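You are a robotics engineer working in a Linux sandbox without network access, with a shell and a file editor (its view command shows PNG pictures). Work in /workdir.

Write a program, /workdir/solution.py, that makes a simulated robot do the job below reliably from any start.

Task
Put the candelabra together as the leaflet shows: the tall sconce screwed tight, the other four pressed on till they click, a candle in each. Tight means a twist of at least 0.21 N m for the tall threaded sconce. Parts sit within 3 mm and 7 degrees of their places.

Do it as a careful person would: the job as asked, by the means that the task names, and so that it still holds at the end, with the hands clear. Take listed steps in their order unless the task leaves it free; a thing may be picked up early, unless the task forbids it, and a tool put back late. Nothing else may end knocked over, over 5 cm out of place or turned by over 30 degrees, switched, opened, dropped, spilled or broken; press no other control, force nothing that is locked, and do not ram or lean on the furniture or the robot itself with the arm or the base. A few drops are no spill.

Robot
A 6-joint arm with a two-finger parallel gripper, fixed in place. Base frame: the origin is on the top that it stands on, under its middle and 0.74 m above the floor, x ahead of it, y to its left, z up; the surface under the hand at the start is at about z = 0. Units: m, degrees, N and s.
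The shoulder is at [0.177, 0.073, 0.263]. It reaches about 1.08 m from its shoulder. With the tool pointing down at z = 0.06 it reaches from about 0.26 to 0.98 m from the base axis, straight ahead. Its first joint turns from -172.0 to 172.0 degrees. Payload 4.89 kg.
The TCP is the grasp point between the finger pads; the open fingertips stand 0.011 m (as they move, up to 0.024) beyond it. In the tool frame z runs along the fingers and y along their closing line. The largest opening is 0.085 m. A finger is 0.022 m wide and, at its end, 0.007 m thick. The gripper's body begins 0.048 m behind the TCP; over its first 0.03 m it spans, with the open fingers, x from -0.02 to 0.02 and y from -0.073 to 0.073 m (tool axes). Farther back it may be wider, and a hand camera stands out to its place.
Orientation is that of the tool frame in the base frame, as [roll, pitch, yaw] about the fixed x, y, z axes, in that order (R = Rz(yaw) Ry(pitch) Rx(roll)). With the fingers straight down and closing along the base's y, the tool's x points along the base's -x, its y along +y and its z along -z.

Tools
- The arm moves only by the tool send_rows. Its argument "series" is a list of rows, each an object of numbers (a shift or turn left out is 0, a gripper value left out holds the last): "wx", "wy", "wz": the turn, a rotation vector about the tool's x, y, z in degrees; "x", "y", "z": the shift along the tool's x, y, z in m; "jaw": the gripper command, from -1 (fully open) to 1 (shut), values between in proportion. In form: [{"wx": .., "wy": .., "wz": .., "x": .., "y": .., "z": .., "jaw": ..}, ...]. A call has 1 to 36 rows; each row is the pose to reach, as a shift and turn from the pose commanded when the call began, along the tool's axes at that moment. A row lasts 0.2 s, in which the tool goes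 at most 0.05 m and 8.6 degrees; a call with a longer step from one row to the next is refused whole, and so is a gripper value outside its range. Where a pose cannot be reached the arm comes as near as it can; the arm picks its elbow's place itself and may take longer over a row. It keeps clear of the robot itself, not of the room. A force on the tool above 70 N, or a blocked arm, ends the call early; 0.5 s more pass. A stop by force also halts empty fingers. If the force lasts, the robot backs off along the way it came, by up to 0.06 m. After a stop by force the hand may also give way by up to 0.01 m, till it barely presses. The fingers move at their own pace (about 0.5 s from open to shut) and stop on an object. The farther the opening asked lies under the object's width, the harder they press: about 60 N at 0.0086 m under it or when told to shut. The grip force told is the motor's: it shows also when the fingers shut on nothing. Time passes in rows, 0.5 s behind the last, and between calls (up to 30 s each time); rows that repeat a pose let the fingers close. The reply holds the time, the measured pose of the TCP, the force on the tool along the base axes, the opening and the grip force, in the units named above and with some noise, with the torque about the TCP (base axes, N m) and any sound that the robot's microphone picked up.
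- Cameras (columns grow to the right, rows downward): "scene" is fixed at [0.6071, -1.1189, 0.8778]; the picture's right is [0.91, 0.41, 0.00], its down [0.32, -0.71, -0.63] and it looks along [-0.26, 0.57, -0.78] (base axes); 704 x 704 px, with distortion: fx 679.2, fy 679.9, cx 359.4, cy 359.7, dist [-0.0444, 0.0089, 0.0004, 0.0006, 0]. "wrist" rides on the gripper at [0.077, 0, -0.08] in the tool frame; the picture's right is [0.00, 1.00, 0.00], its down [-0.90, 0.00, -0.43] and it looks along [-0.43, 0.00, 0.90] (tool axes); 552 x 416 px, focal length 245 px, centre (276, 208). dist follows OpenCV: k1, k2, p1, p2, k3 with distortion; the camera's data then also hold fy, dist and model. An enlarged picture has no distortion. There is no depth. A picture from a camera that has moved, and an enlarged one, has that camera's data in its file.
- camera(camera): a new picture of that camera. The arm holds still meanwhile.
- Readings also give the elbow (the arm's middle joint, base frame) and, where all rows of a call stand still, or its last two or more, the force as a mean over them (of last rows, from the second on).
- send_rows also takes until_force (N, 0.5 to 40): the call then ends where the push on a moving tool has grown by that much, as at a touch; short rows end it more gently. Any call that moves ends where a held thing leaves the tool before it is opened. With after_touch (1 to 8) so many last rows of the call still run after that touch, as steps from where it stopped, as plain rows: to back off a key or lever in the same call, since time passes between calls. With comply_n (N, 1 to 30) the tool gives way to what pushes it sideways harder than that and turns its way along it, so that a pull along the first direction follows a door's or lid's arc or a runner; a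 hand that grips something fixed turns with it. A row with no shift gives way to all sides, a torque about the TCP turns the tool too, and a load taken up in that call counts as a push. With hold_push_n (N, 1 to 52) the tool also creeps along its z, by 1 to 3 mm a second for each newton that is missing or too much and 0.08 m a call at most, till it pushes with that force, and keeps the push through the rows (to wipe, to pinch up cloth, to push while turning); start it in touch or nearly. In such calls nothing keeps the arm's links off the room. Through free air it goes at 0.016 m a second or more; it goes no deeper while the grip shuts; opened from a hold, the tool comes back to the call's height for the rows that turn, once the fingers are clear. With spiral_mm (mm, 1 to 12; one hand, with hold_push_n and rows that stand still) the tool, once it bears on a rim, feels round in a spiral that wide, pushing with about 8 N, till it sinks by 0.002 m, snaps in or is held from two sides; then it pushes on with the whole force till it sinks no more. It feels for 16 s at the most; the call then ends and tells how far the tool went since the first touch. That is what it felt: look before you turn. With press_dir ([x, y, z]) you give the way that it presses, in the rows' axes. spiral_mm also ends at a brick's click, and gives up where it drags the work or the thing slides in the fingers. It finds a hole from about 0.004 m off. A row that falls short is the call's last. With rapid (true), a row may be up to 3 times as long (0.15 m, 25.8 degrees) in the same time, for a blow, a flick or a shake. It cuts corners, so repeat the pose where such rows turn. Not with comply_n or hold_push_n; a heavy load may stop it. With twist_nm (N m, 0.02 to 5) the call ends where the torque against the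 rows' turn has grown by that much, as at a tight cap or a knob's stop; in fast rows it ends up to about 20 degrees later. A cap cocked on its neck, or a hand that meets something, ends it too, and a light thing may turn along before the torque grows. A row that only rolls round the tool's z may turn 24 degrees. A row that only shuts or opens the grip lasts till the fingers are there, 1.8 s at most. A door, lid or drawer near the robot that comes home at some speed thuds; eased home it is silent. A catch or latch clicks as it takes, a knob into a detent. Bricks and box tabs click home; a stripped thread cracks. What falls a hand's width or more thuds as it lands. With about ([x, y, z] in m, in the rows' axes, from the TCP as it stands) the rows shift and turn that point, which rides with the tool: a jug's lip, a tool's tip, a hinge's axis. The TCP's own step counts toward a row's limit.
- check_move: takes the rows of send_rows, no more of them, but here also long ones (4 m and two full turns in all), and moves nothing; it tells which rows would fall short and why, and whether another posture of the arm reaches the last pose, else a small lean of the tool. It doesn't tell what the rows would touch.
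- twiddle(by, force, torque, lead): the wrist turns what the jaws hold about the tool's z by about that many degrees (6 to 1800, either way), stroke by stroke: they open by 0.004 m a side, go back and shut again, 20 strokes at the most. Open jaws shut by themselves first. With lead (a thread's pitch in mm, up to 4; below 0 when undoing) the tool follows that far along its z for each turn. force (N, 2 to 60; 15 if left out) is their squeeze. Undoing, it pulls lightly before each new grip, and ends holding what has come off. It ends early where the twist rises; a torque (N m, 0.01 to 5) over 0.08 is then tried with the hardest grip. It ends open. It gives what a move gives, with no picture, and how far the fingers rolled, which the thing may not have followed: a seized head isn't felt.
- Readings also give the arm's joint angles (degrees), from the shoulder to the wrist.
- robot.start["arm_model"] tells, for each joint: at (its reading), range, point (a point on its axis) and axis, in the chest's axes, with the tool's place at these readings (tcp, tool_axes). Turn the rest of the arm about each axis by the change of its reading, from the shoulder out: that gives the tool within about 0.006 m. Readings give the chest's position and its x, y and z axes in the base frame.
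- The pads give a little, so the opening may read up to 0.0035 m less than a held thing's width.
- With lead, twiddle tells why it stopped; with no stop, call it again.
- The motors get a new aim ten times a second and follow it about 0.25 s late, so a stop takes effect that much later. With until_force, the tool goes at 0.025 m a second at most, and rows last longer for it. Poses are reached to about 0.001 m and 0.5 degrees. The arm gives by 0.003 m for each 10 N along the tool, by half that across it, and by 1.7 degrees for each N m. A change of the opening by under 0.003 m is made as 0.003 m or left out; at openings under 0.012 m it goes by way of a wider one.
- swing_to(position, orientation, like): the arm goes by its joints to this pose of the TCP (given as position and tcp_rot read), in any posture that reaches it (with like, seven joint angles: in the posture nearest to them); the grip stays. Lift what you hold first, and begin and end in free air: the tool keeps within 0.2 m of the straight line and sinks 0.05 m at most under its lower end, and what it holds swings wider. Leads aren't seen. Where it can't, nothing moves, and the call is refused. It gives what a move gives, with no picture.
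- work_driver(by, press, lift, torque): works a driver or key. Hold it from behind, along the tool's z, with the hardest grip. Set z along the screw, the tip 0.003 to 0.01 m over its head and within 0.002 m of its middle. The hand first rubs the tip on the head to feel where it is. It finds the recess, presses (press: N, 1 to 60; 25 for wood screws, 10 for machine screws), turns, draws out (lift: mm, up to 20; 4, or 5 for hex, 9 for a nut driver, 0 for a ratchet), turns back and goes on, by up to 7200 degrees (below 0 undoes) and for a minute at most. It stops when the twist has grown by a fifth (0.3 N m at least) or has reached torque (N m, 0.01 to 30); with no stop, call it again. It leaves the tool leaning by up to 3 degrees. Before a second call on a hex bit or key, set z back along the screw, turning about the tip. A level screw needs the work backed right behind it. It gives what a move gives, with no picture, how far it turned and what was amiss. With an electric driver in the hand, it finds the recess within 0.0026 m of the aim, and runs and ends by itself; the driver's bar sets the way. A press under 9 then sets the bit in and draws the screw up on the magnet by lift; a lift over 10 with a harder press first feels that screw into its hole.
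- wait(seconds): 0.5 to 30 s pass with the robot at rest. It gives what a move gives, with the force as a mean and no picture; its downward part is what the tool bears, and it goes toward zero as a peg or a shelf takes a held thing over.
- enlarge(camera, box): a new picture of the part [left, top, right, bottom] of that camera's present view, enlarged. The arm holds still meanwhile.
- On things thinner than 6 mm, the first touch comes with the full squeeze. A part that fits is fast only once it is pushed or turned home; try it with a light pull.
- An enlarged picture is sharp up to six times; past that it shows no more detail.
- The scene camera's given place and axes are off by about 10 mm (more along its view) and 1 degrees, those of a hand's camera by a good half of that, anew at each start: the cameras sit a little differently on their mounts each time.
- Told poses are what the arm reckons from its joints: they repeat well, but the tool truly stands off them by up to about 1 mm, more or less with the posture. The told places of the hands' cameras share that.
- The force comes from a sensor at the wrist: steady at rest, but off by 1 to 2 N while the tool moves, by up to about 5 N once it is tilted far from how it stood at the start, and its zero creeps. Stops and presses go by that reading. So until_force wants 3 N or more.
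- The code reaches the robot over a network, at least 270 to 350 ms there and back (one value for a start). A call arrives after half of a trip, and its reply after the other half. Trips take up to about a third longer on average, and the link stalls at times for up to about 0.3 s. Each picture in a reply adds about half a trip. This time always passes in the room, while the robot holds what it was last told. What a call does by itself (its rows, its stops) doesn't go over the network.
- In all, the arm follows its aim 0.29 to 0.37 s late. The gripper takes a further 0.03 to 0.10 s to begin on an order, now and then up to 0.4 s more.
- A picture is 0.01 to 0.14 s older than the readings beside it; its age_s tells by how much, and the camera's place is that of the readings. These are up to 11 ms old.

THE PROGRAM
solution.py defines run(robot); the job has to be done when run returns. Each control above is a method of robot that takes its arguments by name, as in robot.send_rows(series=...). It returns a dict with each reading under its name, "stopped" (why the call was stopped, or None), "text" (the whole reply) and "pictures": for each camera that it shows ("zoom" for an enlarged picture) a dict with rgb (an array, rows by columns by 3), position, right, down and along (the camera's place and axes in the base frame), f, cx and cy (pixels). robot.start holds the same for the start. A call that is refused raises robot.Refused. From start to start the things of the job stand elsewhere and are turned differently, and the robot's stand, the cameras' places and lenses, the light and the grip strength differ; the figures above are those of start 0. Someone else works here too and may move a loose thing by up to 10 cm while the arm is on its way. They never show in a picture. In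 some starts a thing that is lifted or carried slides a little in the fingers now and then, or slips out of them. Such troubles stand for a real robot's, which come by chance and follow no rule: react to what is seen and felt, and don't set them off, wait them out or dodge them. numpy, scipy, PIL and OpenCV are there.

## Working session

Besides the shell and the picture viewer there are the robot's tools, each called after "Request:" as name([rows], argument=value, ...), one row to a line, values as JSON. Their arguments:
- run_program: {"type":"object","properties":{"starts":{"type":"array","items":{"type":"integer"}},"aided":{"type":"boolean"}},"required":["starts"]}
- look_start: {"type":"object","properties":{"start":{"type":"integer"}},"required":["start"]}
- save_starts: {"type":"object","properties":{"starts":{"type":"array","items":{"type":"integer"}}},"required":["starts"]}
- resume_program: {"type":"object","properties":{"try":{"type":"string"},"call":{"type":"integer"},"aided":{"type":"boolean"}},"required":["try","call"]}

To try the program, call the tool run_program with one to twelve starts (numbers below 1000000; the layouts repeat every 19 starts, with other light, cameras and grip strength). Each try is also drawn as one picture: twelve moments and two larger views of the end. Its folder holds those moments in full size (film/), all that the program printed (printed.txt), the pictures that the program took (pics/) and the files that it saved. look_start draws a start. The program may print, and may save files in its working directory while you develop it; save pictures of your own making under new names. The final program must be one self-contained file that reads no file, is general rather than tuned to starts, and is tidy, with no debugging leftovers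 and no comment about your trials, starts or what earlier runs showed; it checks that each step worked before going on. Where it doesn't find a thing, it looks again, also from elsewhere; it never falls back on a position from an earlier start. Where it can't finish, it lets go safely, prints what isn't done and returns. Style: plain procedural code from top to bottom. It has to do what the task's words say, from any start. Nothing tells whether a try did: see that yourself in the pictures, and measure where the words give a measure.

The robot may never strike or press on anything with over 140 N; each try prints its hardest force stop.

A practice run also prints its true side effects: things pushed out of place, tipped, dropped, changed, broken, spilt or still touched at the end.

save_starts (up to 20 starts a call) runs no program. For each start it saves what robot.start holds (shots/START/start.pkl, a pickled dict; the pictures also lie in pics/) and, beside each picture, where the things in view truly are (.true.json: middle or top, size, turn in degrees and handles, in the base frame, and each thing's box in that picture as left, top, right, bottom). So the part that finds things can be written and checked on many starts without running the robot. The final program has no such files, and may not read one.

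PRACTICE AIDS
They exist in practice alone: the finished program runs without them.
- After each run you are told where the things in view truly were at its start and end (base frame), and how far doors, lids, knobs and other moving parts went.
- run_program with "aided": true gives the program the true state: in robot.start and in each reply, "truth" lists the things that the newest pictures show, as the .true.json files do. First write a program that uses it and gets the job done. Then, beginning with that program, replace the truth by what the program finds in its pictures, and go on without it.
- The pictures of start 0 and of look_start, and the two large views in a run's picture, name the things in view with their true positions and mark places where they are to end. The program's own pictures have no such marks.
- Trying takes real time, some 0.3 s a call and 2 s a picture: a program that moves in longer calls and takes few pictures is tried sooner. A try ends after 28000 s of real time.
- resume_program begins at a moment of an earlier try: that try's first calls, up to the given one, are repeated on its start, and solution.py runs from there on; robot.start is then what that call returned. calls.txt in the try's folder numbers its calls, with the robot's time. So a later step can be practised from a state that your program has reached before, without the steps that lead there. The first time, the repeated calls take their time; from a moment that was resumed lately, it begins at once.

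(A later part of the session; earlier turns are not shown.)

```bash
cd /workdir && cat src/a_geometry.py src/b_arm.py
```

```text
"""Put the candelabra together: foot, long arm, bead, short arm, tall sconce, drip sconces, candles.

Parts are found by colour and measured by fitting their shapes to the edges in the wrist camera's
pictures. Every move is checked against a model of what stands on the table. Poses are 4 x 4
matrices in the base frame; a part's z runs up its axis from the middle of its underside.
"""
from functools import cache

import cv2
import numpy as np
from scipy.spatial.transform import Rotation

MM = 0.001
UP = np.array([0.0, 0.0, 1.0])


class Record:
    """A plain bundle of named values."""

    def __init__(self, **values):
        self.__dict__.update(values)


# ---------------------------------------------------------------- poses

def pose(position=(0, 0, 0), rotvec=(0, 0, 0)):
    """A pose, or a stack of poses, from positions and rotation vectors in radians."""
    position, rotvec = np.broadcast_arrays(np.array(position, float), np.array(rotvec, float))
    T = np.zeros(position.shape[:-1] + (4, 4))
    T[..., :3, :3] = Rotation.from_rotvec(rotvec.copy()).as_matrix()
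    T[..., :3, 3] = position
    T[..., 3, 3] = 1
    return T


def shift(x=0.0, y=0.0, z=0.0):
    return pose(np.stack(np.broadcast_arrays(x, y, z), -1))


def turn(axis, degrees):
    return pose(rotvec=np.multiply.outer(np.radians(degrees), np.eye(3)['xyz'.index(axis)]))


def inverse(T):
    return np.linalg.inv(T)


def apply(T, points):
    return np.atleast_2d(points) @ np.swapaxes(T[..., :3, :3], -1, -2) + T[..., None, :3, 3]


def rotvec_of(T):
    return Rotation.from_matrix(T[..., :3, :3]).as_rotvec()


def norm(vectors):
    return np.linalg.norm(vectors, axis=-1)


def dot(a, b):
    return np.sum(a * b, -1)


def angle_between(a, b):
    return np.degrees(np.arctan2(norm(np.cross(a, b)), dot(a, b)))


def tilt_of(T):
    return angle_between(T[..., :3, 2], UP)


def levelled(T):
    """The pose turned about its own z until its y is level."""
    return T @ turn('z', np.degrees(np.arctan2(-T[2, 1], -T[2, 0])))


def squared(T, frame, keep):
    """The pose set upright in a frame, with its heading and with its offsets along the axes to keep."""
    offset = inverse(frame) @ T
    return frame @ pose(offset[:3, 3] * keep, rotvec_of(offset) * UP)


def grid(*ranges):
    """Every combination of the given values, as one flat array per range."""
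    return [values.ravel() for values in np.meshgrid(*ranges, indexing='ij')]


# ---------------------------------------------------------------- shapes (sizes in mm)

def lathe(profile, x=0.0, sides=32):
    """Rings of a turned body; the profile (radius, height) runs up its outside."""
    a = np.arange(sides) * 2 * np.pi / sides
    grow = 2 / (1 + np.cos(np.pi / sides))
    return MM * np.array([np.c_[x + grow * r * np.cos(a), grow * r * np.sin(a), np.full(sides, z)]
                          for r, z in profile])


def prism(profile, x=0.0, y=0.0):
    """Rings of a square-cornered body; the profile is (half length, half width, height)."""
    return MM * np.array([[[x + a, y + b, z], [x - a, y + b, z], [x - a, y - b, z], [x + a, y - b, z]]
                          for a, b, z in profile])


def cuboid(a, b, low, high, x=0.0, y=0.0):
    return prism([(0, 0, low), (a, b, low), (a, b, high), (0, 0, high)], x, y)


def make_mesh(*bodies):
    """Faces of the bodies, and their edges with the two faces that meet there."""
    quads, ends, faces, flat = [], [], [], []
    for rings in bodies:
        after = np.roll(rings, -1, 1)
        q = np.stack([rings[:-1], after[:-1], after[1:], rings[1:]], 2)
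        ids = sum(map(len, quads)) + np.arange(q.shape[0] * q.shape[1]).reshape(q.shape[:2])
        quads.append(q.reshape(-1, 4, 3))
        flat.append(np.full(ids.size, 0.99 if rings.shape[1] == 4 else 0.5))
        for axis, corner in ((0, 1), (1, 3)):
            ends.append(q[:, :, [0, corner]].reshape(-1, 2, 3))
            faces.append(np.c_[ids.ravel(), np.roll(ids, 1, axis).ravel()])
    quads, ends, faces, flat = map(np.concatenate, (quads, ends, faces, flat))
    normals = np.cross(quads[:, 2] - quads[:, 0], quads[:, 3] - quads[:, 1])
    normals /= norm(normals)[:, None] + 1e-15
    real = norm(ends[:, 0] - ends[:, 1]) > 1e-6
    ends, faces = ends[real], faces[real]
    corners = quads[:, 0]
    middle = (corners.min(0) + corners.max(0)) / 2
    return Record(bodies=bodies, quads=quads, normals=normals, ends=ends, faces=faces, corners=corners, middle=middle,
                  radius=norm(corners - middle).max(), round=bodies[0].shape[1] > 4,
                  bands=[rings[k:k + 2].reshape(-1, 3) for rings in bodies for k in range(len(rings) - 1)],
                  sharp=dot(normals[faces[:, 0]], normals[faces[:, 1]]) < flat[faces[:, 0]])


def rod(radius, low, high, x=0.0, y=0.0):
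    """A solid for collision checks: middle, half sizes and the rounding of its upright edges."""
    return MM * np.array([x, y, (low + high) / 2, radius, radius, (high - low) / 2, radius])


def box(a, b, low, high, x=0.0, y=0.0):
    return MM * np.array([x, y, (low + high) / 2, a, b, (high - low) / 2, 0])


def solid_distance(solid, points):
    q = np.abs(points - solid[:3]) - solid[3:6]
    x, y = q[..., 0] + solid[6], q[..., 1] + solid[6]
    side = np.hypot(np.maximum(x, 0), np.maximum(y, 0)) + np.minimum(np.maximum(x, y), 0) - solid[6]
    return np.hypot(np.maximum(side, 0), np.maximum(q[..., 2], 0)) + np.minimum(np.maximum(side, q[..., 2]), 0)


def solid_points(solid, spacing):
    """Points spread over the surface of a solid."""
    points = np.column_stack(grid(*[np.linspace(-1, 1, int(np.ceil(2 * h / spacing)) + 1) for h in solid[3:6]]))
    points = points[np.abs(points).max(1) == 1]
    if solid[6]:
        points[:, :2] *= (np.abs(points[:, :2]).max(1) / (norm(points[:, :2]) + 1e-9))[:, None]
    return solid[:3] + points * solid[3:6]


def cross_arm(name, half, pin, depth):
    bar = prism([(6.35, 6.35, 0), (half, 12, 0), (half, 12, 10), (6.35, 6.35, 10), (6.35, 6.35, 0)])
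    pins = [lathe([(0, 10), (2.8, 10), (2.8, 17), (0, 17)], x, 12) for x in (pin, -pin)]
    holds = [(24, max(0.4 * abs(roll) - 0.4, 0), 10, roll) for roll in (0, 5, -5, 7.5, -7.5, 10, -10)]
    return Record(name=name, colour='iron', holds=holds, symmetry=180, rests=(0,), depth=depth, slack=3, pin=pin,
                  mesh=make_mesh(bar, *pins),
                  solids=[box(half, 12, 0, 10), rod(3, 10, 17, pin), rod(3, 10, 17, -pin)])


POST = Record(mesh=make_mesh(prism([(0, 0, 56), (6, 6, 56), (6, 6, 104), (3.5, 3.5, 108), (0, 0, 108)])))

# For each part: its holds (a width, the heights between which the pads bear, and the roll of the closing
# line; the first hold is for fitting it), the step of the turns about its axis that leave it the same,
# the tilts at which it rests on a flat top, how deep it goes onto its seat, and how far above the seat
# it may come to bear when it is rightly on.
FOOT = Record(
    name='foot', colour='iron', holds=[(12, 60, 100, 0)], symmetry=90, rests=(0,),
    mesh=make_mesh(lathe([(0, 0), (75, 0), (75, 7.6), (45, 11), (22.5, 16.5), (11.3, 27.5), (16.9, 41.7),
                          (11.6, 49.6), (18, 52.7), (18, 56), (0, 56)], sides=48), *POST.mesh.bodies,
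                   lathe([(0, 108), (4, 108), (4, 119), (3, 120), (0, 120)], sides=16)),
    solids=[rod(75, 0, 10), rod(45, 10, 17), rod(19, 17, 56), box(6, 6, 56, 120)])
LONG_ARM = cross_arm('long arm', 122, 110, 64)
SHORT_ARM = cross_arm('short arm', 88, 76, 22)
BEAD = Record(
    name='bead', colour='oak', holds=[(38, 6, 26, 0), (32, 4, 28, 90), (32, 4, 28, -90)], symmetry=15,
    rests=(0, 90), depth=54, slack=3,
    mesh=make_mesh(lathe([(9.9, 0), (13.9, 0), (18.7, 8), (19.4, 16), (18.7, 24), (13.9, 32), (9.9, 32), (9.9, 0)])),
    solids=[rod(19.4, 0, 32)])
TALL_SCONCE = Record(
    name='tall sconce', colour='brass', holds=[(28.8, 14, 42, 0), (42, 9, 33, 90), (42, 9, 33, -90)], symmetry=15,
    rests=(0, 90, 180), depth=12, slack=10,
    mesh=make_mesh(lathe([(0, 12), (5, 12), (5, 0), (12, 0), (12, 4), (14.5, 8.3), (14.5, 42), (11.9, 42),
                          (11.9, 18.5), (0, 18.5)])),
    solids=[rod(14.5, 0, 42)])
DRIP_SCONCE = Record(
    name='drip sconce', colour='brass', holds=[(27.5, 13.5, 33, 0), (46, 3, 22, 0)], symmetry=15,
    rests=(0, 47, 115, 180), depth=7, slack=5,
    mesh=make_mesh(lathe([(0, 0), (11, 0), (11, 6.7), (23.1, 12), (23.1, 13), (13.7, 11), (13.7, 33), (12, 33),
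                          (12, 10), (0, 10)])),
    solids=[rod(11, 0, 7), rod(17, 7, 10), rod(23, 10, 13), rod(13.7, 13, 33)])
CANDLE = Record(
    name='candle', colour='wax', holds=[(20.8, 66, 95, 0), (20.8, 38, 67, 0), (20.8, 8, 37, 0)], symmetry=15,
    rests=(0, 90), depth=21, slack=10,
    mesh=make_mesh(lathe([(0, 0), (9.4, 0), (10.5, 3.6), (10.5, 97.5), (8.1, 105.5), (1.2, 110), (0, 110)])),
    solids=[rod(10.5, 0, 110)])
PARTS = (FOOT, LONG_ARM, SHORT_ARM, CANDLE, DRIP_SCONCE, TALL_SCONCE, BEAD)

# The felt board with its candle rack (at its +x end) and pegs, the leaflet, and the robot's own stand.
BOARD = Record(
    name='board', colour='felt', rests=(0,), mesh=make_mesh(cuboid(400, 125, 0, 9), cuboid(85, 55, 9, 35, 275, -52.5)),
    solids=[box(400, 125, 0, 9), box(86, 56, 9, 35, 275, -52.5)]
    + [rod(3, 9, 16, x, y) for x, y in ((-285, -10), (-165, -85), (-245, -85), (-325, -85))],
    holes=MM * np.array([(215, -85, 13), (275, -85, 13), (335, -85, 13), (245, -20, 13), (305, -20, 13)]))
LEAFLET = Record(name='leaflet', lean=28, mesh=make_mesh(cuboid(210, 0.5, 0, 310)), solids=[box(215, 52, 0, 313, 0, 48)])
STAND = Record(
    name='stand', mesh=make_mesh(cuboid(150, 160, 68, 102, 5, -59), lathe([(0, 102), (80, 102), (80, 330), (0, 330)], 60)),
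    solids=[box(150, 160, 66, 103, 5, -59), rod(85, 103, 330, 60), rod(115, 190, 350, 60),
            rod(52, 103, 1200, -92, -175), rod(220, 870, 1200, -92, -175)])


# ---------------------------------------------------------------- the arm and the hand

SHOULDER = np.array([0.06, 0.0, 0.263])
UPPER_ARM, FOREARM, ARM_OFFSET, WRIST_LINK, HAND_LENGTH = 0.425, 0.3922, 0.1333, 0.1, 0.242
JOINT_LOW = np.radians([-166, -90, 3, -60, 22, -170])
JOINT_HIGH = np.radians([166, 108, 157, 265, 158, 170])
SPARE_LOW, SPARE_HIGH = np.radians([[2, 2, 12, 2, 2, 3], [2, 2, 2, 2, 2, 3]])
JOINT_WEIGHTS = np.array([1, 1, 1, 0.6, 0.6, 0.3])
LINK_RADII = np.repeat([0.068, 0.073, 0.06, 0.047], [6, 10, 11, 4])
OPEN = 0.085
CAMERA = shift(0.077, 0, -0.0795) @ turn('y', -25.48) @ turn('z', 90)


def joints_for(T):
    """The six joint angles for tool poses, elbow up; not a number where a pose is out of reach."""
    along, across = T[..., :3, 2], T[..., :3, 0]
    wrist = T[..., :3, 3] - HAND_LENGTH * along - SHOULDER
    with np.errstate(invalid='ignore', divide='ignore'):
        pan = np.arctan2(wrist[..., 1], wrist[..., 0]) - np.arcsin(ARM_OFFSET / norm(wrist[..., :2]))
        ahead = np.stack([np.cos(pan), np.sin(pan), 0 * pan], -1)
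        side = np.cross(UP, ahead)
        link = np.cross(side, along)
        link /= norm(link)[..., None]
        end = wrist + WRIST_LINK * link
        x, z = dot(end, ahead), end[..., 2]
        elbow = np.arccos((x * x + z * z - UPPER_ARM ** 2 - FOREARM ** 2) / (2 * UPPER_ARM * FOREARM))
        lift = np.arctan2(x, z) - np.arctan2(FOREARM * np.sin(elbow), UPPER_ARM + FOREARM * np.cos(elbow))
        pitch = lift + elbow - np.arctan2(link[..., 2], -dot(link, ahead))
        roll = np.arctan2(dot(np.cross(link, across), along), dot(link, across))
        return np.stack([pan, lift, elbow, pitch, np.arccos(dot(side, along)), roll], -1)


def in_reach(q, spare=1.0):
    return ((q > JOINT_LOW + spare * SPARE_LOW) & (q < JOINT_HIGH - spare * SPARE_HIGH)).all(-1)


def arm_frames(q):
    """Frames at the shoulder, the elbow, the two wrist joints and the TCP."""
    q = np.degrees(np.moveaxis(q, -1, 0))
    shoulder = pose(SHOULDER) @ turn('z', q[0]) @ turn('y', q[1])
    elbow = shoulder @ shift(z=UPPER_ARM) @ turn('y', q[2])
    first = elbow @ shift(z=FOREARM) @ turn('y', -q[3])
    second = first @ shift(WRIST_LINK, ARM_OFFSET) @ turn('x', 90 - q[4])
    return shoulder, elbow, first, second, second @ turn('z', -q[5]) @ turn('y', 180) @ shift(z=HAND_LENGTH)


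def link_points(q):
    """Points along the middles of the upper arm, the forearm and the wrist."""
    shoulder, elbow, first, second, _ = arm_frames(q)
    return np.concatenate([
        apply(shoulder, np.linspace([0, 0.138, 0.2], [0, 0.138, UPPER_ARM], 6)),
        apply(elbow, np.linspace([0, 0.007, 0], [0, 0.007, FOREARM], 10)),
        apply(first, np.linspace([0, -0.01, 0], [0, ARM_OFFSET, 0], 6)),
        apply(second, np.linspace([-WRIST_LINK - 0.008, 0, 0], [0, 0, 0], 5)),
        apply(second, np.linspace([0, 0, 0.02], [0, 0, -0.07], 4))], -2)


def fingertip(width):
    """How far the fingertips stand beyond the TCP."""
    return MM * np.interp(width / MM, [12, 25, 40, 60, 85], [25.1, 25.0, 23.6, 19.8, 11.5])


def finger_solids(width):
    y, tip = width / MM / 2, fingertip(width) / MM
    return [solid for s in (1, -1) for solid in (box(11, 3.7, tip - 37.5, tip, 0, s * (y + 3.7)),
                                                 box(11, 3.3, tip - 45, tip - 7, 0, s * (y + 10.7)),
                                                 box(19, 15, tip - 62, tip - 37, 0, s * (y + 15)))]


BODY_SOLIDS = [box(20, 72, -95, -48), rod(42, -170, -82), box(16, 17, -122, -83, -40), box(16, 17, -116, -80, 81)]
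BODY_POINTS = np.concatenate([solid_points(solid, 16 * MM) for solid in BODY_SOLIDS])


def hand_points(width):
    """Points on the hand in the tool frame, and the gap that each should keep beyond the least."""
    fingers = np.concatenate([solid_points(solid, spacing * MM)
                              for solid, spacing in zip(finger_solids(width), (6, 8, 12) * 2)])
    points = np.concatenate([fingers, BODY_POINTS])
    return points, np.interp(fingertip(width) - points[:, 2], [0.03, 0.07], [0, 0.005])


def distance_to(things, points, cap=0.06):
    """Distance from points to the table and the given things, up to a cap."""
    gap = np.minimum(points[..., 2], cap)
    flat, least = points.reshape(-1, 3), gap.reshape(-1)
    for thing in things:
        local = (flat - thing.T[:3, 3]) @ thing.T[:3, :3]
        solids = np.array(thing.kind.solids)
        low, high = (solids[:, :3] - solids[:, 3:6]).min(0) - cap, (solids[:, :3] + solids[:, 3:6]).max(0) + cap
        near = np.flatnonzero(((local > low) & (local < high)).all(1))
        for solid in solids if len(near) else ():
            least[near] = np.minimum(least[near], solid_distance(solid, local[near]))
    return gap


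def load_points(kind):
    return np.concatenate([solid_points(solid, 14 * MM) for solid in kind.solids])


def clearance(things, poses, width, load=None):
    """For each tool pose the least gap from hand, arm and load (points in the tool frame) to the things."""
    q = joints_for(poses)
    good = in_reach(q, 0)
    gap = np.full(len(poses), -1.0)
    if good.any():
        points, extra = hand_points(width)
        if load is not None:
            points, extra = np.concatenate([points, load]), np.r_[extra, np.zeros(len(load))]
        links = link_points(q[good])
        to_own_arm = norm(apply(poses[good], BODY_POINTS[::5])[:, :, None] - links[:, None, :16]).min((1, 2))
        gap[good] = np.min([(distance_to(things, apply(poses[good], points)) - extra).min(1),
                            (distance_to(things, links, 0.12) - LINK_RADII).min(1), np.sign(to_own_arm - 0.062)], 0)
    return gap


# ---------------------------------------------------------------- the model of what is where

def add_thing(job, kind, T):
    job.things.append(Record(kind=kind, T=T, parent=None))
    return job.things[-1]


def middle_of(thing):
    return apply(thing.T, thing.kind.mesh.middle)[0]


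def things_of(job, kind):
    return [thing for thing in job.things if thing.kind is kind]


def obstacles(job, *besides):
    return [thing for thing in job.things if thing not in (job.held, *besides)]


def loose_parts(job):
    return [thing for thing in obstacles(job, job.foot) if thing.kind in PARTS and not thing.parent]


def forget(job, thing):
    """Drop a thing from the model and note where to look for it."""
    job.things.remove(thing)
    job.lost_at.append(middle_of(thing) * [1, 1, 0])


def set_pose(job, thing, T):
    """Give a thing a new pose; what sits on it goes along."""
    for child in job.things:
        if child.parent is thing:
            set_pose(job, child, T @ inverse(thing.T) @ child.T)
    thing.T = T


# ---------------------------------------------------------------- moving

def tool_pose(job):
    return pose(job.reading['position'], Rotation.from_euler('xyz', job.reading['tcp_rot'], degrees=True).as_rotvec())


def held_points(job):
    return apply(job.grasp, load_points(job.held.kind)) if job.held else None


def take_reading(job, reading):
    """Keep the newest reading, and notice when a held part has left the fingers.

    The arm stands within half a step of its resolution from the commanded pose, which is reckoned
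    along and held that near to the reading.
    """
    job.reading = reading
    tool = tool_pose(job)
    aim = tool if reading['stopped'] else job.aim
    job.aim = (pose(np.clip((aim - tool)[:3, 3], -0.6 * MM, 0.6 * MM)) @ tool
               @ pose(rotvec=np.clip(rotvec_of(inverse(tool) @ aim), -0.005, 0.005)))
    job.clicked |= any(sound in str(reading.get('heard')) for sound in ('snap', 'click'))
    if job.held:
        job.held.T = tool @ job.grasp
        if reading['width'] < 4 * MM:
            lost, job.held = job.held, None
            if lost is not job.foot:
                forget(job, lost)
            raise RuntimeError(f'the {lost.kind.name} slipped out of the fingers')
        if abs(reading['width'] - job.held_width) > 5 * MM:
            job.held_width = reading['width']
            raise RuntimeError(f'the {job.held.kind.name} shifted in the fingers')
    return reading


def send(job, poses, **options):
    """Send tool poses as the rows of one call."""
    steps = inverse(job.aim) @ poses
    rows = [dict(zip(('x', 'y', 'z', 'wx', 'wy', 'wz'), values))
            for values in np.c_[steps[:, :3, 3], np.degrees(rotvec_of(steps))].round(6).tolist()]
    job.aim = poses[-1]
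    return take_reading(job, job.robot.send_rows(series=rows, **options))


def bear_down(job, rows, **options):
    """Let the tool creep straight down, as the options say, for so many still rows."""
    return send(job, np.array([job.aim] * rows), press_dir=(-job.aim[2, :3]).tolist(), **options)


def set_fingers(job, width):
    take_reading(job, job.robot.send_rows(series=[{'jaw': float(np.clip(1 - 2 * width / OPEN, -1, 1))}]))


def straight_leg(start, end, count=200):
    share = np.linspace(0, 1, count)[:, None]
    return pose(share * (end - start)[:3, 3]) @ start @ pose(rotvec=share * rotvec_of(inverse(start) @ end))


def joint_leg(start, end, count=500):
    return arm_frames(np.linspace(joints_for(start), joints_for(end), count))[-1]


def leg_rows(leg, step):
    """How many rows of at most this step (and a matching turn) it takes to reach each pose of a leg."""
    moves = inverse(leg[:-1]) @ leg[1:]
    return np.r_[0, np.cumsum(np.maximum(norm(moves[:, :3, 3]) / step, np.degrees(norm(rotvec_of(moves))) / 7))]


def follow(job, leg, step=0.04):
    """Go along a leg, starting and stopping softly; tell whether the arm reached its end."""
    rows = leg_rows(leg, step)
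    calls = int(np.ceil(rows[-1] / 24 + 1e-9))
    for call in range(calls):
        count = int(np.ceil(rows[-1] / calls)) + 2
        pace = np.minimum(np.minimum(np.arange(count), np.arange(count)[::-1]) + 1, 3)
        at = (call + np.cumsum(pace) / pace.sum()) * rows[-1] / calls
        poses = leg[np.minimum(np.searchsorted(rows, at - 1e-9), len(leg) - 1)]
        if send(job, poses)['stopped']:
            raise RuntimeError(f"a move was stopped ({job.reading['stopped']})")
        if norm((tool_pose(job) - poses[-1])[:3, 3]) > 0.012:
            return False
    return True


def settle_at(job, goal):
    """Go straight to a pose nearby and correct until the tool stands there."""
    for _ in range(3):
        if leg_rows(np.array([job.aim, goal]), 0.02)[-1] > 0.015 and not follow(job, straight_leg(job.aim, goal), 0.02):
            raise RuntimeError('a pose is out of reach')


def feel_to(job, goal, force):
    """Go slowly and straight towards a pose; tell whether a touch ended the move."""
    count = int(np.clip(np.ceil(leg_rows(np.array([job.aim, goal]), 4.5 * MM)[-1]), 1, 36))
    return bool(send(job, straight_leg(job.aim, goal, count + 1)[1:], until_force=force)['stopped'])


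def drawn_in(T):
    """The pose, brought towards the shoulder as far as it takes to be in reach."""
    inward = np.r_[(SHOULDER - T[:3, 3])[:2], 0]
    options = pose(np.outer(np.arange(0, 0.3, 0.02), inward / norm(inward))) @ T
    return options[np.argmax(in_reach(joints_for(options), 0.5))]


def leg_is_clear(things, leg, width, load, straight):
    """A straight leg may stay as tight as its ends are; any other must soon leave them for free air."""
    rows = leg_rows(leg, 0.012)
    at = np.linspace(0, rows[-1], int(rows[-1]) + 2)
    poses = leg[np.searchsorted(rows, at - 1e-9)]
    gap = clearance(things, poses, width, load)
    if straight:
        need = min(gap[0], 0.012)
    else:
        need = np.minimum(np.minimum(gap[0] + 3 * MM * at, gap[-1] + 3 * MM * at[::-1]), 0.02)
    return (gap > np.maximum(need - 1 * MM, -0.1)).all() and np.abs(np.diff(joints_for(poses), axis=0)).max() < 1


def effort(job, q, weight):
    """A cost for postures: for being far from the present one, and for being near one that led to a mishap."""
    cost = weight * np.abs(q - joints_for(tool_pose(job))) @ JOINT_WEIGHTS
    for shunned in job.shunned:
        cost += 3 * np.fmax(0, 1 - np.abs(np.sin(q - joints_for(shunned))) @ JOINT_WEIGHTS / 0.7)
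    return cost


def find_route(job, start, goal, width, load):
    """Legs from start to goal: straight out, across by the joints as low as is clear, straight in."""
    things = obstacles(job)
    low = min(start[2, 3], goal[2, 3])
    detours = [[(0, 0, max(height - T[2, 3], 0), 0) for T in (start, goal)] for height in low + np.arange(0, 0.4, 0.04)]
    detours += list(job.dice.uniform([-0.12, -0.12, 0, 0], [0.12, 0.12, 0.25, 1], (60, 2, 4)))
    for detour in detours:
        first, last = (drawn_in(pose(way[:3]) @ T @ pose(rotvec=way[3] * np.cross(T[2, :3], UP)))
                       for way, T in zip(detour, (start, goal)))
        if not in_reach(joints_for(np.array([first, last])), 0).all():
            continue
        legs = [straight_leg(start, first), joint_leg(first, last), straight_leg(goal, last)]
        if all(leg_is_clear(things, legs[k], width, load, k != 1) for k in (0, 2, 1)):
            return [leg for leg in (legs[0], legs[1], legs[2][::-1]) if leg_rows(leg, 0.04)[-1] > 0.01]
    return None


def travel(job, goal):
    """Take the tool to a pose by a clear route; tell whether it got there."""
    job.goal = goal
    legs = find_route(job, job.aim, goal, job.reading['width'], held_points(job))
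    step = 0.02 if job.held and job.held.kind is FOOT else 0.04
    return legs is not None and all(follow(job, leg, step) for leg in legs)


def go_to(job, goal):
    if not travel(job, goal) and not travel(job, goal):
        raise RuntimeError('there is no clear route')
    settle_at(job, goal)
```

```bash
cd /workdir && cat src/c_vision.py src/d_measure.py src/e_find.py
```

```text
# ---------------------------------------------------------------- pictures

ANY_TILT = (0, -15, 15, -30, 30, -45, 45)


def hand_kind(width):
    solids = finger_solids(width) + BODY_SOLIDS[:1]
    bodies = [cuboid(a, b, z - c, z + c, x, y) for x, y, z, a, b, c, _ in np.array(solids) / MM]
    return Record(mesh=make_mesh(*bodies), solids=solids)


def make_view(job, picture, target):
    """A wrist picture of a target, with its camera's told pose and the hand as it stood.

    Of the gap between the told place and the one reckoned from the tool, the share that turns with the
    tool is the camera's own; the share that does not is taken out, so that both agree on the base frame.
    """
    tool = tool_pose(job)
    told = pose(picture['position'], rotvec_of(np.c_[picture['right'], picture['down'], picture['along']]))
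    job.told_gaps += list(np.c_[np.eye(3)[:, :2], tool[:3, :3], (told - tool @ CAMERA)[:3, 3]])
    terms = np.array(job.told_gaps)
    told[:2, 3] -= np.linalg.lstsq(terms[:, :5], terms[:, 5], rcond=0.1)[0][:2]
    return Record(rgb=picture['rgb'], told=told, hand=Record(kind=hand_kind(job.reading['width']), T=tool),
                  target=target, f=picture['f'], centre=np.array([picture['cx'], picture['cy']]) - 0.5,
                  smooth=cv2.GaussianBlur(picture['rgb'].astype(np.float32), (0, 0), 0.9))


def project(view, camera, points):
    local = apply(inverse(camera), points)
    return local[..., :2] / np.maximum(local[..., 2:], 0.005) * view.f + view.centre


def photograph(job, target, radius):
    """An enlarged wrist picture of a ball round the target."""
    lens = job.robot.start['pictures']['wrist']
    height, width = lens['rgb'].shape[:2]
    x, y, z = apply(inverse(tool_pose(job) @ CAMERA @ job.mount), target)[0]
    half = np.array([width / height, 1]) * np.clip(lens['f'] * radius * norm([x, y, z]) / z ** 2, height / 12, height / 2)
    middle = np.clip([lens['cx'] + lens['f'] * x / z, lens['cy'] + lens['f'] * y / z], half, [width, height] - half)
    reply = job.robot.enlarge(camera='wrist', box=[int(round(edge)) for edge in (*(middle - half), *(middle + half))])
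    return make_view(job, reply['pictures']['zoom'], target)


def blocked_sight(job, poses, target, margin):
    """A cost for each tool pose at which a thing or the arm comes near the line from camera to target."""
    others = [thing for thing in obstacles(job)
              if thing.kind in (STAND, LEAFLET) or distance_to([thing], target[None])[0] > 8 * MM]
    line = target + ((poses @ CAMERA)[:, None, :3, 3] - target) * np.linspace(0.1, 0.9, 30)[:, None]
    upper_arm = apply(arm_frames(np.nan_to_num(joints_for(poses)))[0], np.linspace([0, 0.138, 0], [0, 0.138, UPPER_ARM], 8))
    gap = np.minimum(distance_to(others, line), norm(line[:, :, None] - upper_arm[:, None]).min(2) - 0.07)
    return 150 * np.maximum(0, margin - gap.min(1))


def look_at(job, target, radius, distance=None, unlike=(), tilts=ANY_TILT):
    """Bring the camera to where it sees a ball round the target, from another side than the given views."""
    distance = distance or max(0.19, radius / 0.36)
    off_axis = np.clip(np.radians(30) - np.arctan(radius / distance), np.radians(16), np.radians(20))
    aim = CAMERA[:3, 3] + distance * np.array([-np.sin(off_axis), 0, np.cos(off_axis)])
    yaw, tilt, extra = grid(np.arange(0, 360, 20), tilts, (0, 0.05, 0.12))
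    poses = pose(target) @ turn('z', yaw) @ turn('y', 180 + tilt) @ pose(-aim) @ shift(z=-extra)
    eyes, q = (poses @ CAMERA)[:, :3, 3], joints_for(poses)
    cost = effort(job, q, 1) + np.abs(tilt) / 20 + 20 * extra
    for view in unlike:
        cost += np.maximum(0, 32 - angle_between(eyes - target, view.told[:3, 3] - target)) / 4
    cost += blocked_sight(job, poses, target, min(radius, 0.03))
    cost[~in_reach(q)] = np.inf
    order = np.argsort(cost)[:np.isfinite(cost).sum()]
    for batch in np.array_split(order, len(order) // 20 + 1):
        clear = clearance(obstacles(job), poses[batch], job.reading['width'], held_points(job)) > 0.022
        for k in batch[clear][:3]:
            if travel(job, poses[k]):
                return photograph(job, target, radius)
    return None


# ---------------------------------------------------------------- measuring

def hidden(mesh, eye, points):
    """Which points the mesh hides from the eye, all in the mesh's frame."""
    rays, centre = points - eye, mesh.middle - eye
    near = norm(np.cross(rays, centre)) < mesh.radius * norm(rays)
    if near.any():
        quads = mesh.quads - eye
        offset = dot(quads[:, 0], mesh.normals)
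        front, rays = offset < 0, rays[near]
        hit = (rays @ mesh.normals[front].T) * (1 - 0.6 * MM / norm(rays))[:, None] < offset[front]
        for k in range(4):
            hit &= rays @ np.cross(quads[front, k], quads[front, (k + 1) % 4]).T <= 1e-12
        near[near] = hit.any(1)
    return near


def in_picture(view, pixels, border=0):
    return ((pixels > border) & (pixels < np.array(view.rgb.shape[1::-1]) - 1 - border)).all(-1)


def outline(view, camera, mesh, T, blockers):
    """Points on a mesh's edges in sight, their pixels, the edges' directions, and the share in sight."""
    eye = camera[:3, 3]
    local_eye = apply(inverse(T), eye)[0]
    front = (dot(local_eye - mesh.quads[:, 0], mesh.normals) > 0)[mesh.faces]
    ends = apply(T, mesh.ends[(front[:, 0] != front[:, 1]) | (front[:, 0] & mesh.sharp)])
    steps = np.diff(project(view, camera, ends), axis=1)[:, 0]
    run = np.r_[0, np.cumsum(norm(steps) + 1e-9)]
    at = np.interp(np.arange(0.5, run[-1], max(4, run[-1] / 1000)), run, np.arange(len(run)))
    k = at.astype(int)
    points = ends[k, 0] + (at - k)[:, None] * (ends[k, 1] - ends[k, 0])
    pixels = project(view, camera, points)
    own = ~hidden(mesh, local_eye, apply(inverse(T), points))
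    seen = own & in_picture(view, pixels, 4)
    for other in [view.hand, *blockers]:
        into = inverse(other.T)
        seen[seen] = ~hidden(other.kind.mesh, apply(into, eye)[0], apply(into, points[seen]))
    along = steps[k[seen]]
    return points[seen], pixels[seen], along / norm(along)[:, None], seen.sum() / max(own.sum(), 1)


def edges_across(view, pixels, along, reach):
    """Where the picture has edges on lines across an outline, and how distinct they are."""
    across, t = along[:, ::-1] * [1, -1], np.arange(-reach - 2, reach + 3.0)
    profile = 0
    for side in (-2, 0, 2):
        at = ((pixels + side * along)[:, None] + t[:, None] * across[:, None]).astype(np.float32)
        profile += cv2.remap(view.smooth, at, None, cv2.INTER_LINEAR, borderMode=cv2.BORDER_REPLICATE) / 3
    slope = norm((profile[:, 2:] - profile[:, :-2]) / (profile.mean(1, keepdims=True) + 25))
    left, middle, right = slope[:, :-2], slope[:, 1:-1], slope[:, 2:]
    peak = (middle > left) & (middle >= right)
    offsets = t[2:-2] + peak * 0.5 * (left - right) / np.minimum(left - 2 * middle + right, -1e-9)
    return across, offsets, peak * middle ** 2 / (middle ** 2 + 0.1 ** 2)


def fit(job, thing, views, doubt, scales=(2, 1, 0.5, 0.3), others=None, mount_doubt=1e-9):
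    """Fit a thing's pose (and perhaps the camera's mount) to the edges in the views.

    The doubt is the spread of the present pose: sideways and in height (mm), in tilt and in heading
    (degrees). Edges are sought at each of the scales (mm) in turn. The answer holds the new pose, the
    share of its outline that lies on edges, and the share that is in sight.
    """
    others = [other for other in job.things if other is not thing] if others is None else others
    spread = np.repeat([*np.multiply(doubt[:2], MM), *np.radians(doubt[2:]), mount_doubt, 2 * mount_doubt],
                       [2, 1, 2, 1, 3, 3])
    middle, state = middle_of(thing), np.zeros(12)
    T, mount, match, sight = thing.T, job.mount, [[0.0]], []
    for scale in scales:
        terms, sight = [], []
        for view in views:
            camera = view.told @ mount
            points, pixels, along, share = outline(view, camera, thing.kind.mesh, T, others)
            sight.append(share)
            if len(points) < 8:
                continue
            seen, lever = apply(inverse(camera), points), points - middle - state[:3]
            zoom = view.f / seen[:, 2:]
            reach = int(np.clip(3 * scale * MM * np.median(zoom), 4, 60))
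            across, offsets, strength = edges_across(view, pixels, along, reach)
            pull = np.c_[across, -dot(across, seen[:, :2]) / seen[:, 2]] * zoom
            push = pull @ camera[:3, :3].T
            slopes = np.c_[push, np.cross(lever, push), -pull, -np.cross(seen, pull)]
            terms.append((slopes, offsets + (slopes @ state)[:, None], strength, np.maximum(scale * MM * zoom, 0.8)))
        for _ in range(5 if terms else 0):
            normal, wanted, match = np.diag(spread ** -2.0), np.zeros(12), []
            for slopes, offsets, strength, width in terms:
                odds = strength * np.exp(-0.5 * ((offsets - (slopes @ state)[:, None]) / width) ** 2)
                weight = 0.1 / (odds.sum(1) + 0.15) / width[:, 0] ** 2
                normal += slopes.T @ (slopes * (weight * odds.sum(1))[:, None])
                wanted += slopes.T @ (weight * dot(odds, offsets))
                match.append(odds.max(1))
            state = np.linalg.solve(normal, wanted)
        T = pose(middle + state[:3], state[3:6]) @ pose(-middle) @ thing.T
        mount = job.mount @ pose(state[6:9], state[9:])
    return Record(kind=thing.kind, T=T, mount=mount, match=np.concatenate(match).mean(), sight=np.mean(sight))


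# ---------------------------------------------------------------- finding

FELT = np.array([120.0, 136.0, 153.0])


def colour_masks(job, view):
    """Which pixels show which material, once the picture is balanced on the felt."""
    rgb = view.smooth * job.balance
    red, yellow = np.moveaxis(-np.diff(np.log(rgb + 4)), 2, 0)
    grey, light = (np.abs(red - 0.045) < 0.1) & (np.abs(yellow - 0.055) < 0.115), rgb.max(2) > 140
    brass = (red > -0.06) & (yellow > 1.5 * red + 0.22)
    wax = (red > 0.55) & (yellow < red - 0.3)
    timber = ~brass & ~wax & (yellow > 0.2) & (yellow > 0.9 * red)
    felt, oak = (red < -0.055) & (yellow < -0.04), timber & (red > 0.275)
    return {'felt': felt, 'iron': grey & ~light, 'paper': grey & light, 'brass': brass, 'wax': wax, 'oak': oak,
            'bare': felt | timber & ~oak}


def cast(eye, points, height):
    """Where the lines from the eye through the points meet a level plane."""
    rays = points - eye
    return eye + rays * (height - eye[2]) / np.minimum(rays[..., 2:], -1e-6)


def paint(shape, outlines):
    canvas = np.zeros(shape, np.uint8)
    for pixels in outlines:
        cv2.fillConvexPoly(canvas, cv2.convexHull(np.int32(8 * np.clip(pixels, -20000, 20000))), 1, cv2.LINE_8, 3)
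    return canvas


def silhouette(job, view, thing, skipped=0):
    camera = view.told @ job.mount
    bands = [apply(thing.T, band) for band in thing.kind.mesh.bands[skipped:]]
    return paint(view.rgb.shape[:2], [project(view, camera, band) for band in bands
                                      if ((band - camera[:3, 3]) @ camera[:3, 2] > 0.01).any()])


def covered(job, view, colour, besides=None):
    """The pixels taken up by the hand and the known things, save flats on which this colour stands out."""
    flats = {BOARD: 3 if colour in ('oak', 'brass') else 6, FOOT: 0 if colour == 'iron' else 4}
    return np.max([silhouette(job, view, thing, flats.get(thing.kind, 0))
                   for thing in [view.hand, *job.things] if thing is not besides], 0)


def top_under(job, points):
    """The height of the table, the felt or the rack under the points."""
    height = np.zeros(points.shape[:-1])
    for board in things_of(job, BOARD):
        local = (points - board.T[:3, 3]) @ board.T[:3, :3]
        for solid in BOARD.solids[:2]:
            height = np.where((np.abs(local - solid[:3]) < solid[3:6])[..., :2].all(-1), solid[2] + solid[5], height)
    return height


def rest_poses(kind, tilt, headings):
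    """Poses of a kind at rest on a level top, its middle over the origin."""
    T = turn('y', tilt) @ pose(-kind.mesh.middle)
    return turn('z', headings) @ shift(z=-apply(T, kind.mesh.corners)[:, 2].min()) @ T


def guesses(job, view, kind, evidence, near):
    """For each way to rest, the pose near a point's line of sight whose outline best takes in the evidence.

    Poses that have a heading come twice, since the outline may be much the same turned end for end.
    """
    camera = view.told @ job.mount
    eye, mesh = camera[:3, 3], kind.mesh
    cell = max(1.2 * MM, mesh.radius / 50)
    half = int(1.5 * mesh.radius / cell) + 4
    wide = half + int(mesh.radius / cell)
    x, y = np.meshgrid(*[np.arange(-wide, wide + 1) * cell] * 2)
    best = []
    for tilt in kind.rests:
        step = 360 if mesh.round and tilt % 180 == 0 else min(15, np.degrees(0.012 / mesh.radius))
        headings = np.arange(0, 360, step)
        rests = rest_poses(kind, tilt, headings)
        rise = apply(rests[0], mesh.middle)[0, 2]
        centre = cast(eye, near, rise + top_under(job, cast(eye, near, rise)))
        pixels = project(view, camera, centre + np.dstack([x, y, 0 * x])).astype(np.float32)
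        chart = cv2.remap(evidence, pixels, None, cv2.INTER_LINEAR)
        found = []
        for T in pose(centre - rise * UP) @ rests:
            shadows = [(cast(eye, apply(T, band), centre[2]) - centre)[:, :2] / cell + half for band in mesh.bands]
            inside = paint((2 * half + 1,) * 2, shadows)
            around = cv2.dilate(inside, np.ones((7, 7), np.uint8)) - inside
            scores = (cv2.matchTemplate(chart, np.float32(inside / inside.sum()), cv2.TM_CCORR)
                      - cv2.matchTemplate(np.maximum(chart, 0), np.float32(around / around.sum()), cv2.TM_CCORR))
            _, score, _, cells = cv2.minMaxLoc(scores)
            moved = centre + np.r_[(np.array(cells) + half - wide) * cell, 0]
            moved = cast(eye, moved, rise + top_under(job, moved))
            found.append(Record(kind=kind, T=pose(moved - centre) @ T, score=score))
        scores = np.array([guess.score for guess in found])
        about = np.cos(np.radians(headings - headings[scores.argmax()])) < 0
        best += [found[k] for k in {scores.argmax(), np.where(about, scores, scores - 9).argmax()}]
    return best


def identify(job, views, masks, kinds, near, unknown, others):
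    """The thing of one of these kinds that best explains the views near a point, or None."""
    evidence = np.select([unknown > 0, masks[kinds[0].colour], masks['bare']], [0, 1, -1]).astype(np.float32)
    found = [guess for kind in kinds for guess in guesses(job, views[-1], kind, evidence, near)]
    top, fits = max(guess.score for guess in found), []
    for guess in found:
        if guess.score > max(0.3, top - 0.2):
            size = max(1, guess.kind.mesh.radius / 0.08)
            doubt = (4 * size, 3, 6, 8) if guess.kind in PARTS else (30, 1, 0.1, 3)
            fits.append(fit(job, guess, views, doubt, size * np.array([3, 1.5, 0.8, 0.5]), others))
            fits[-1].score = guess.score
    best = max(fits, key=lambda found: found.match + found.score, default=None)
    return best if best and best.match > 0.42 else None


def in_work_area(job, point):
    return norm((point - SHOULDER)[:2]) < 1.25 and all(norm((point - board.T[:3, 3])[:2]) < 0.75
                                                       for board in things_of(job, BOARD))


def discover(job, view, masks, kinds):
    """Add the things of these kinds, all of one colour, that the view shows anew; tell where it only glimpses some."""
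    camera, colour = view.told @ job.mount, kinds[0].colour
    per_metre = view.f * -camera[2, 2] / camera[2, 3]
    margin = cv2.getStructuringElement(cv2.MORPH_ELLIPSE, (2 * int(0.003 * per_metre) + 3,) * 2)
    unknown = cv2.dilate(covered(job, view, colour), margin)
    left = np.uint8(masks[colour]) & (1 - unknown)
    blobs, glimpses = cv2.connectedComponents(left)[1], []
    cut = np.isin(blobs, np.r_[blobs[0], blobs[-1], blobs[:, 0], blobs[:, -1]])
    for _ in range(12):
        _, depth, _, seed = cv2.minMaxLoc(cv2.distanceTransform(np.pad(left, 1), cv2.DIST_L2, 3)[1:-1, 1:-1])
        if depth < 0.003 * per_metre:
            break
        near = apply(camera, np.r_[(seed - view.centre) / view.f, 1])[0]
        found = in_work_area(job, cast(camera[:3, 3], near, 0)) and identify(job, [view], masks, kinds, near, unknown, job.things)
        if found:
            unknown |= cv2.dilate(silhouette(job, view, found), margin)
            whole = not cut[seed[::-1]] or found.kind is BOARD or norm(middle_of(found) - view.target) < 0.07
            if not whole or found.sight < 0.55:
                glimpses.append(middle_of(found))
            elif all(norm(middle_of(thing) - middle_of(found)) > 0.018 for thing in job.things if thing.kind in kinds):
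                add_thing(job, found.kind, found.T)
        left &= 1 - unknown
        cv2.circle(left, seed, int(2 * depth + 0.01 * per_metre), 0, -1)
    return glimpses
```

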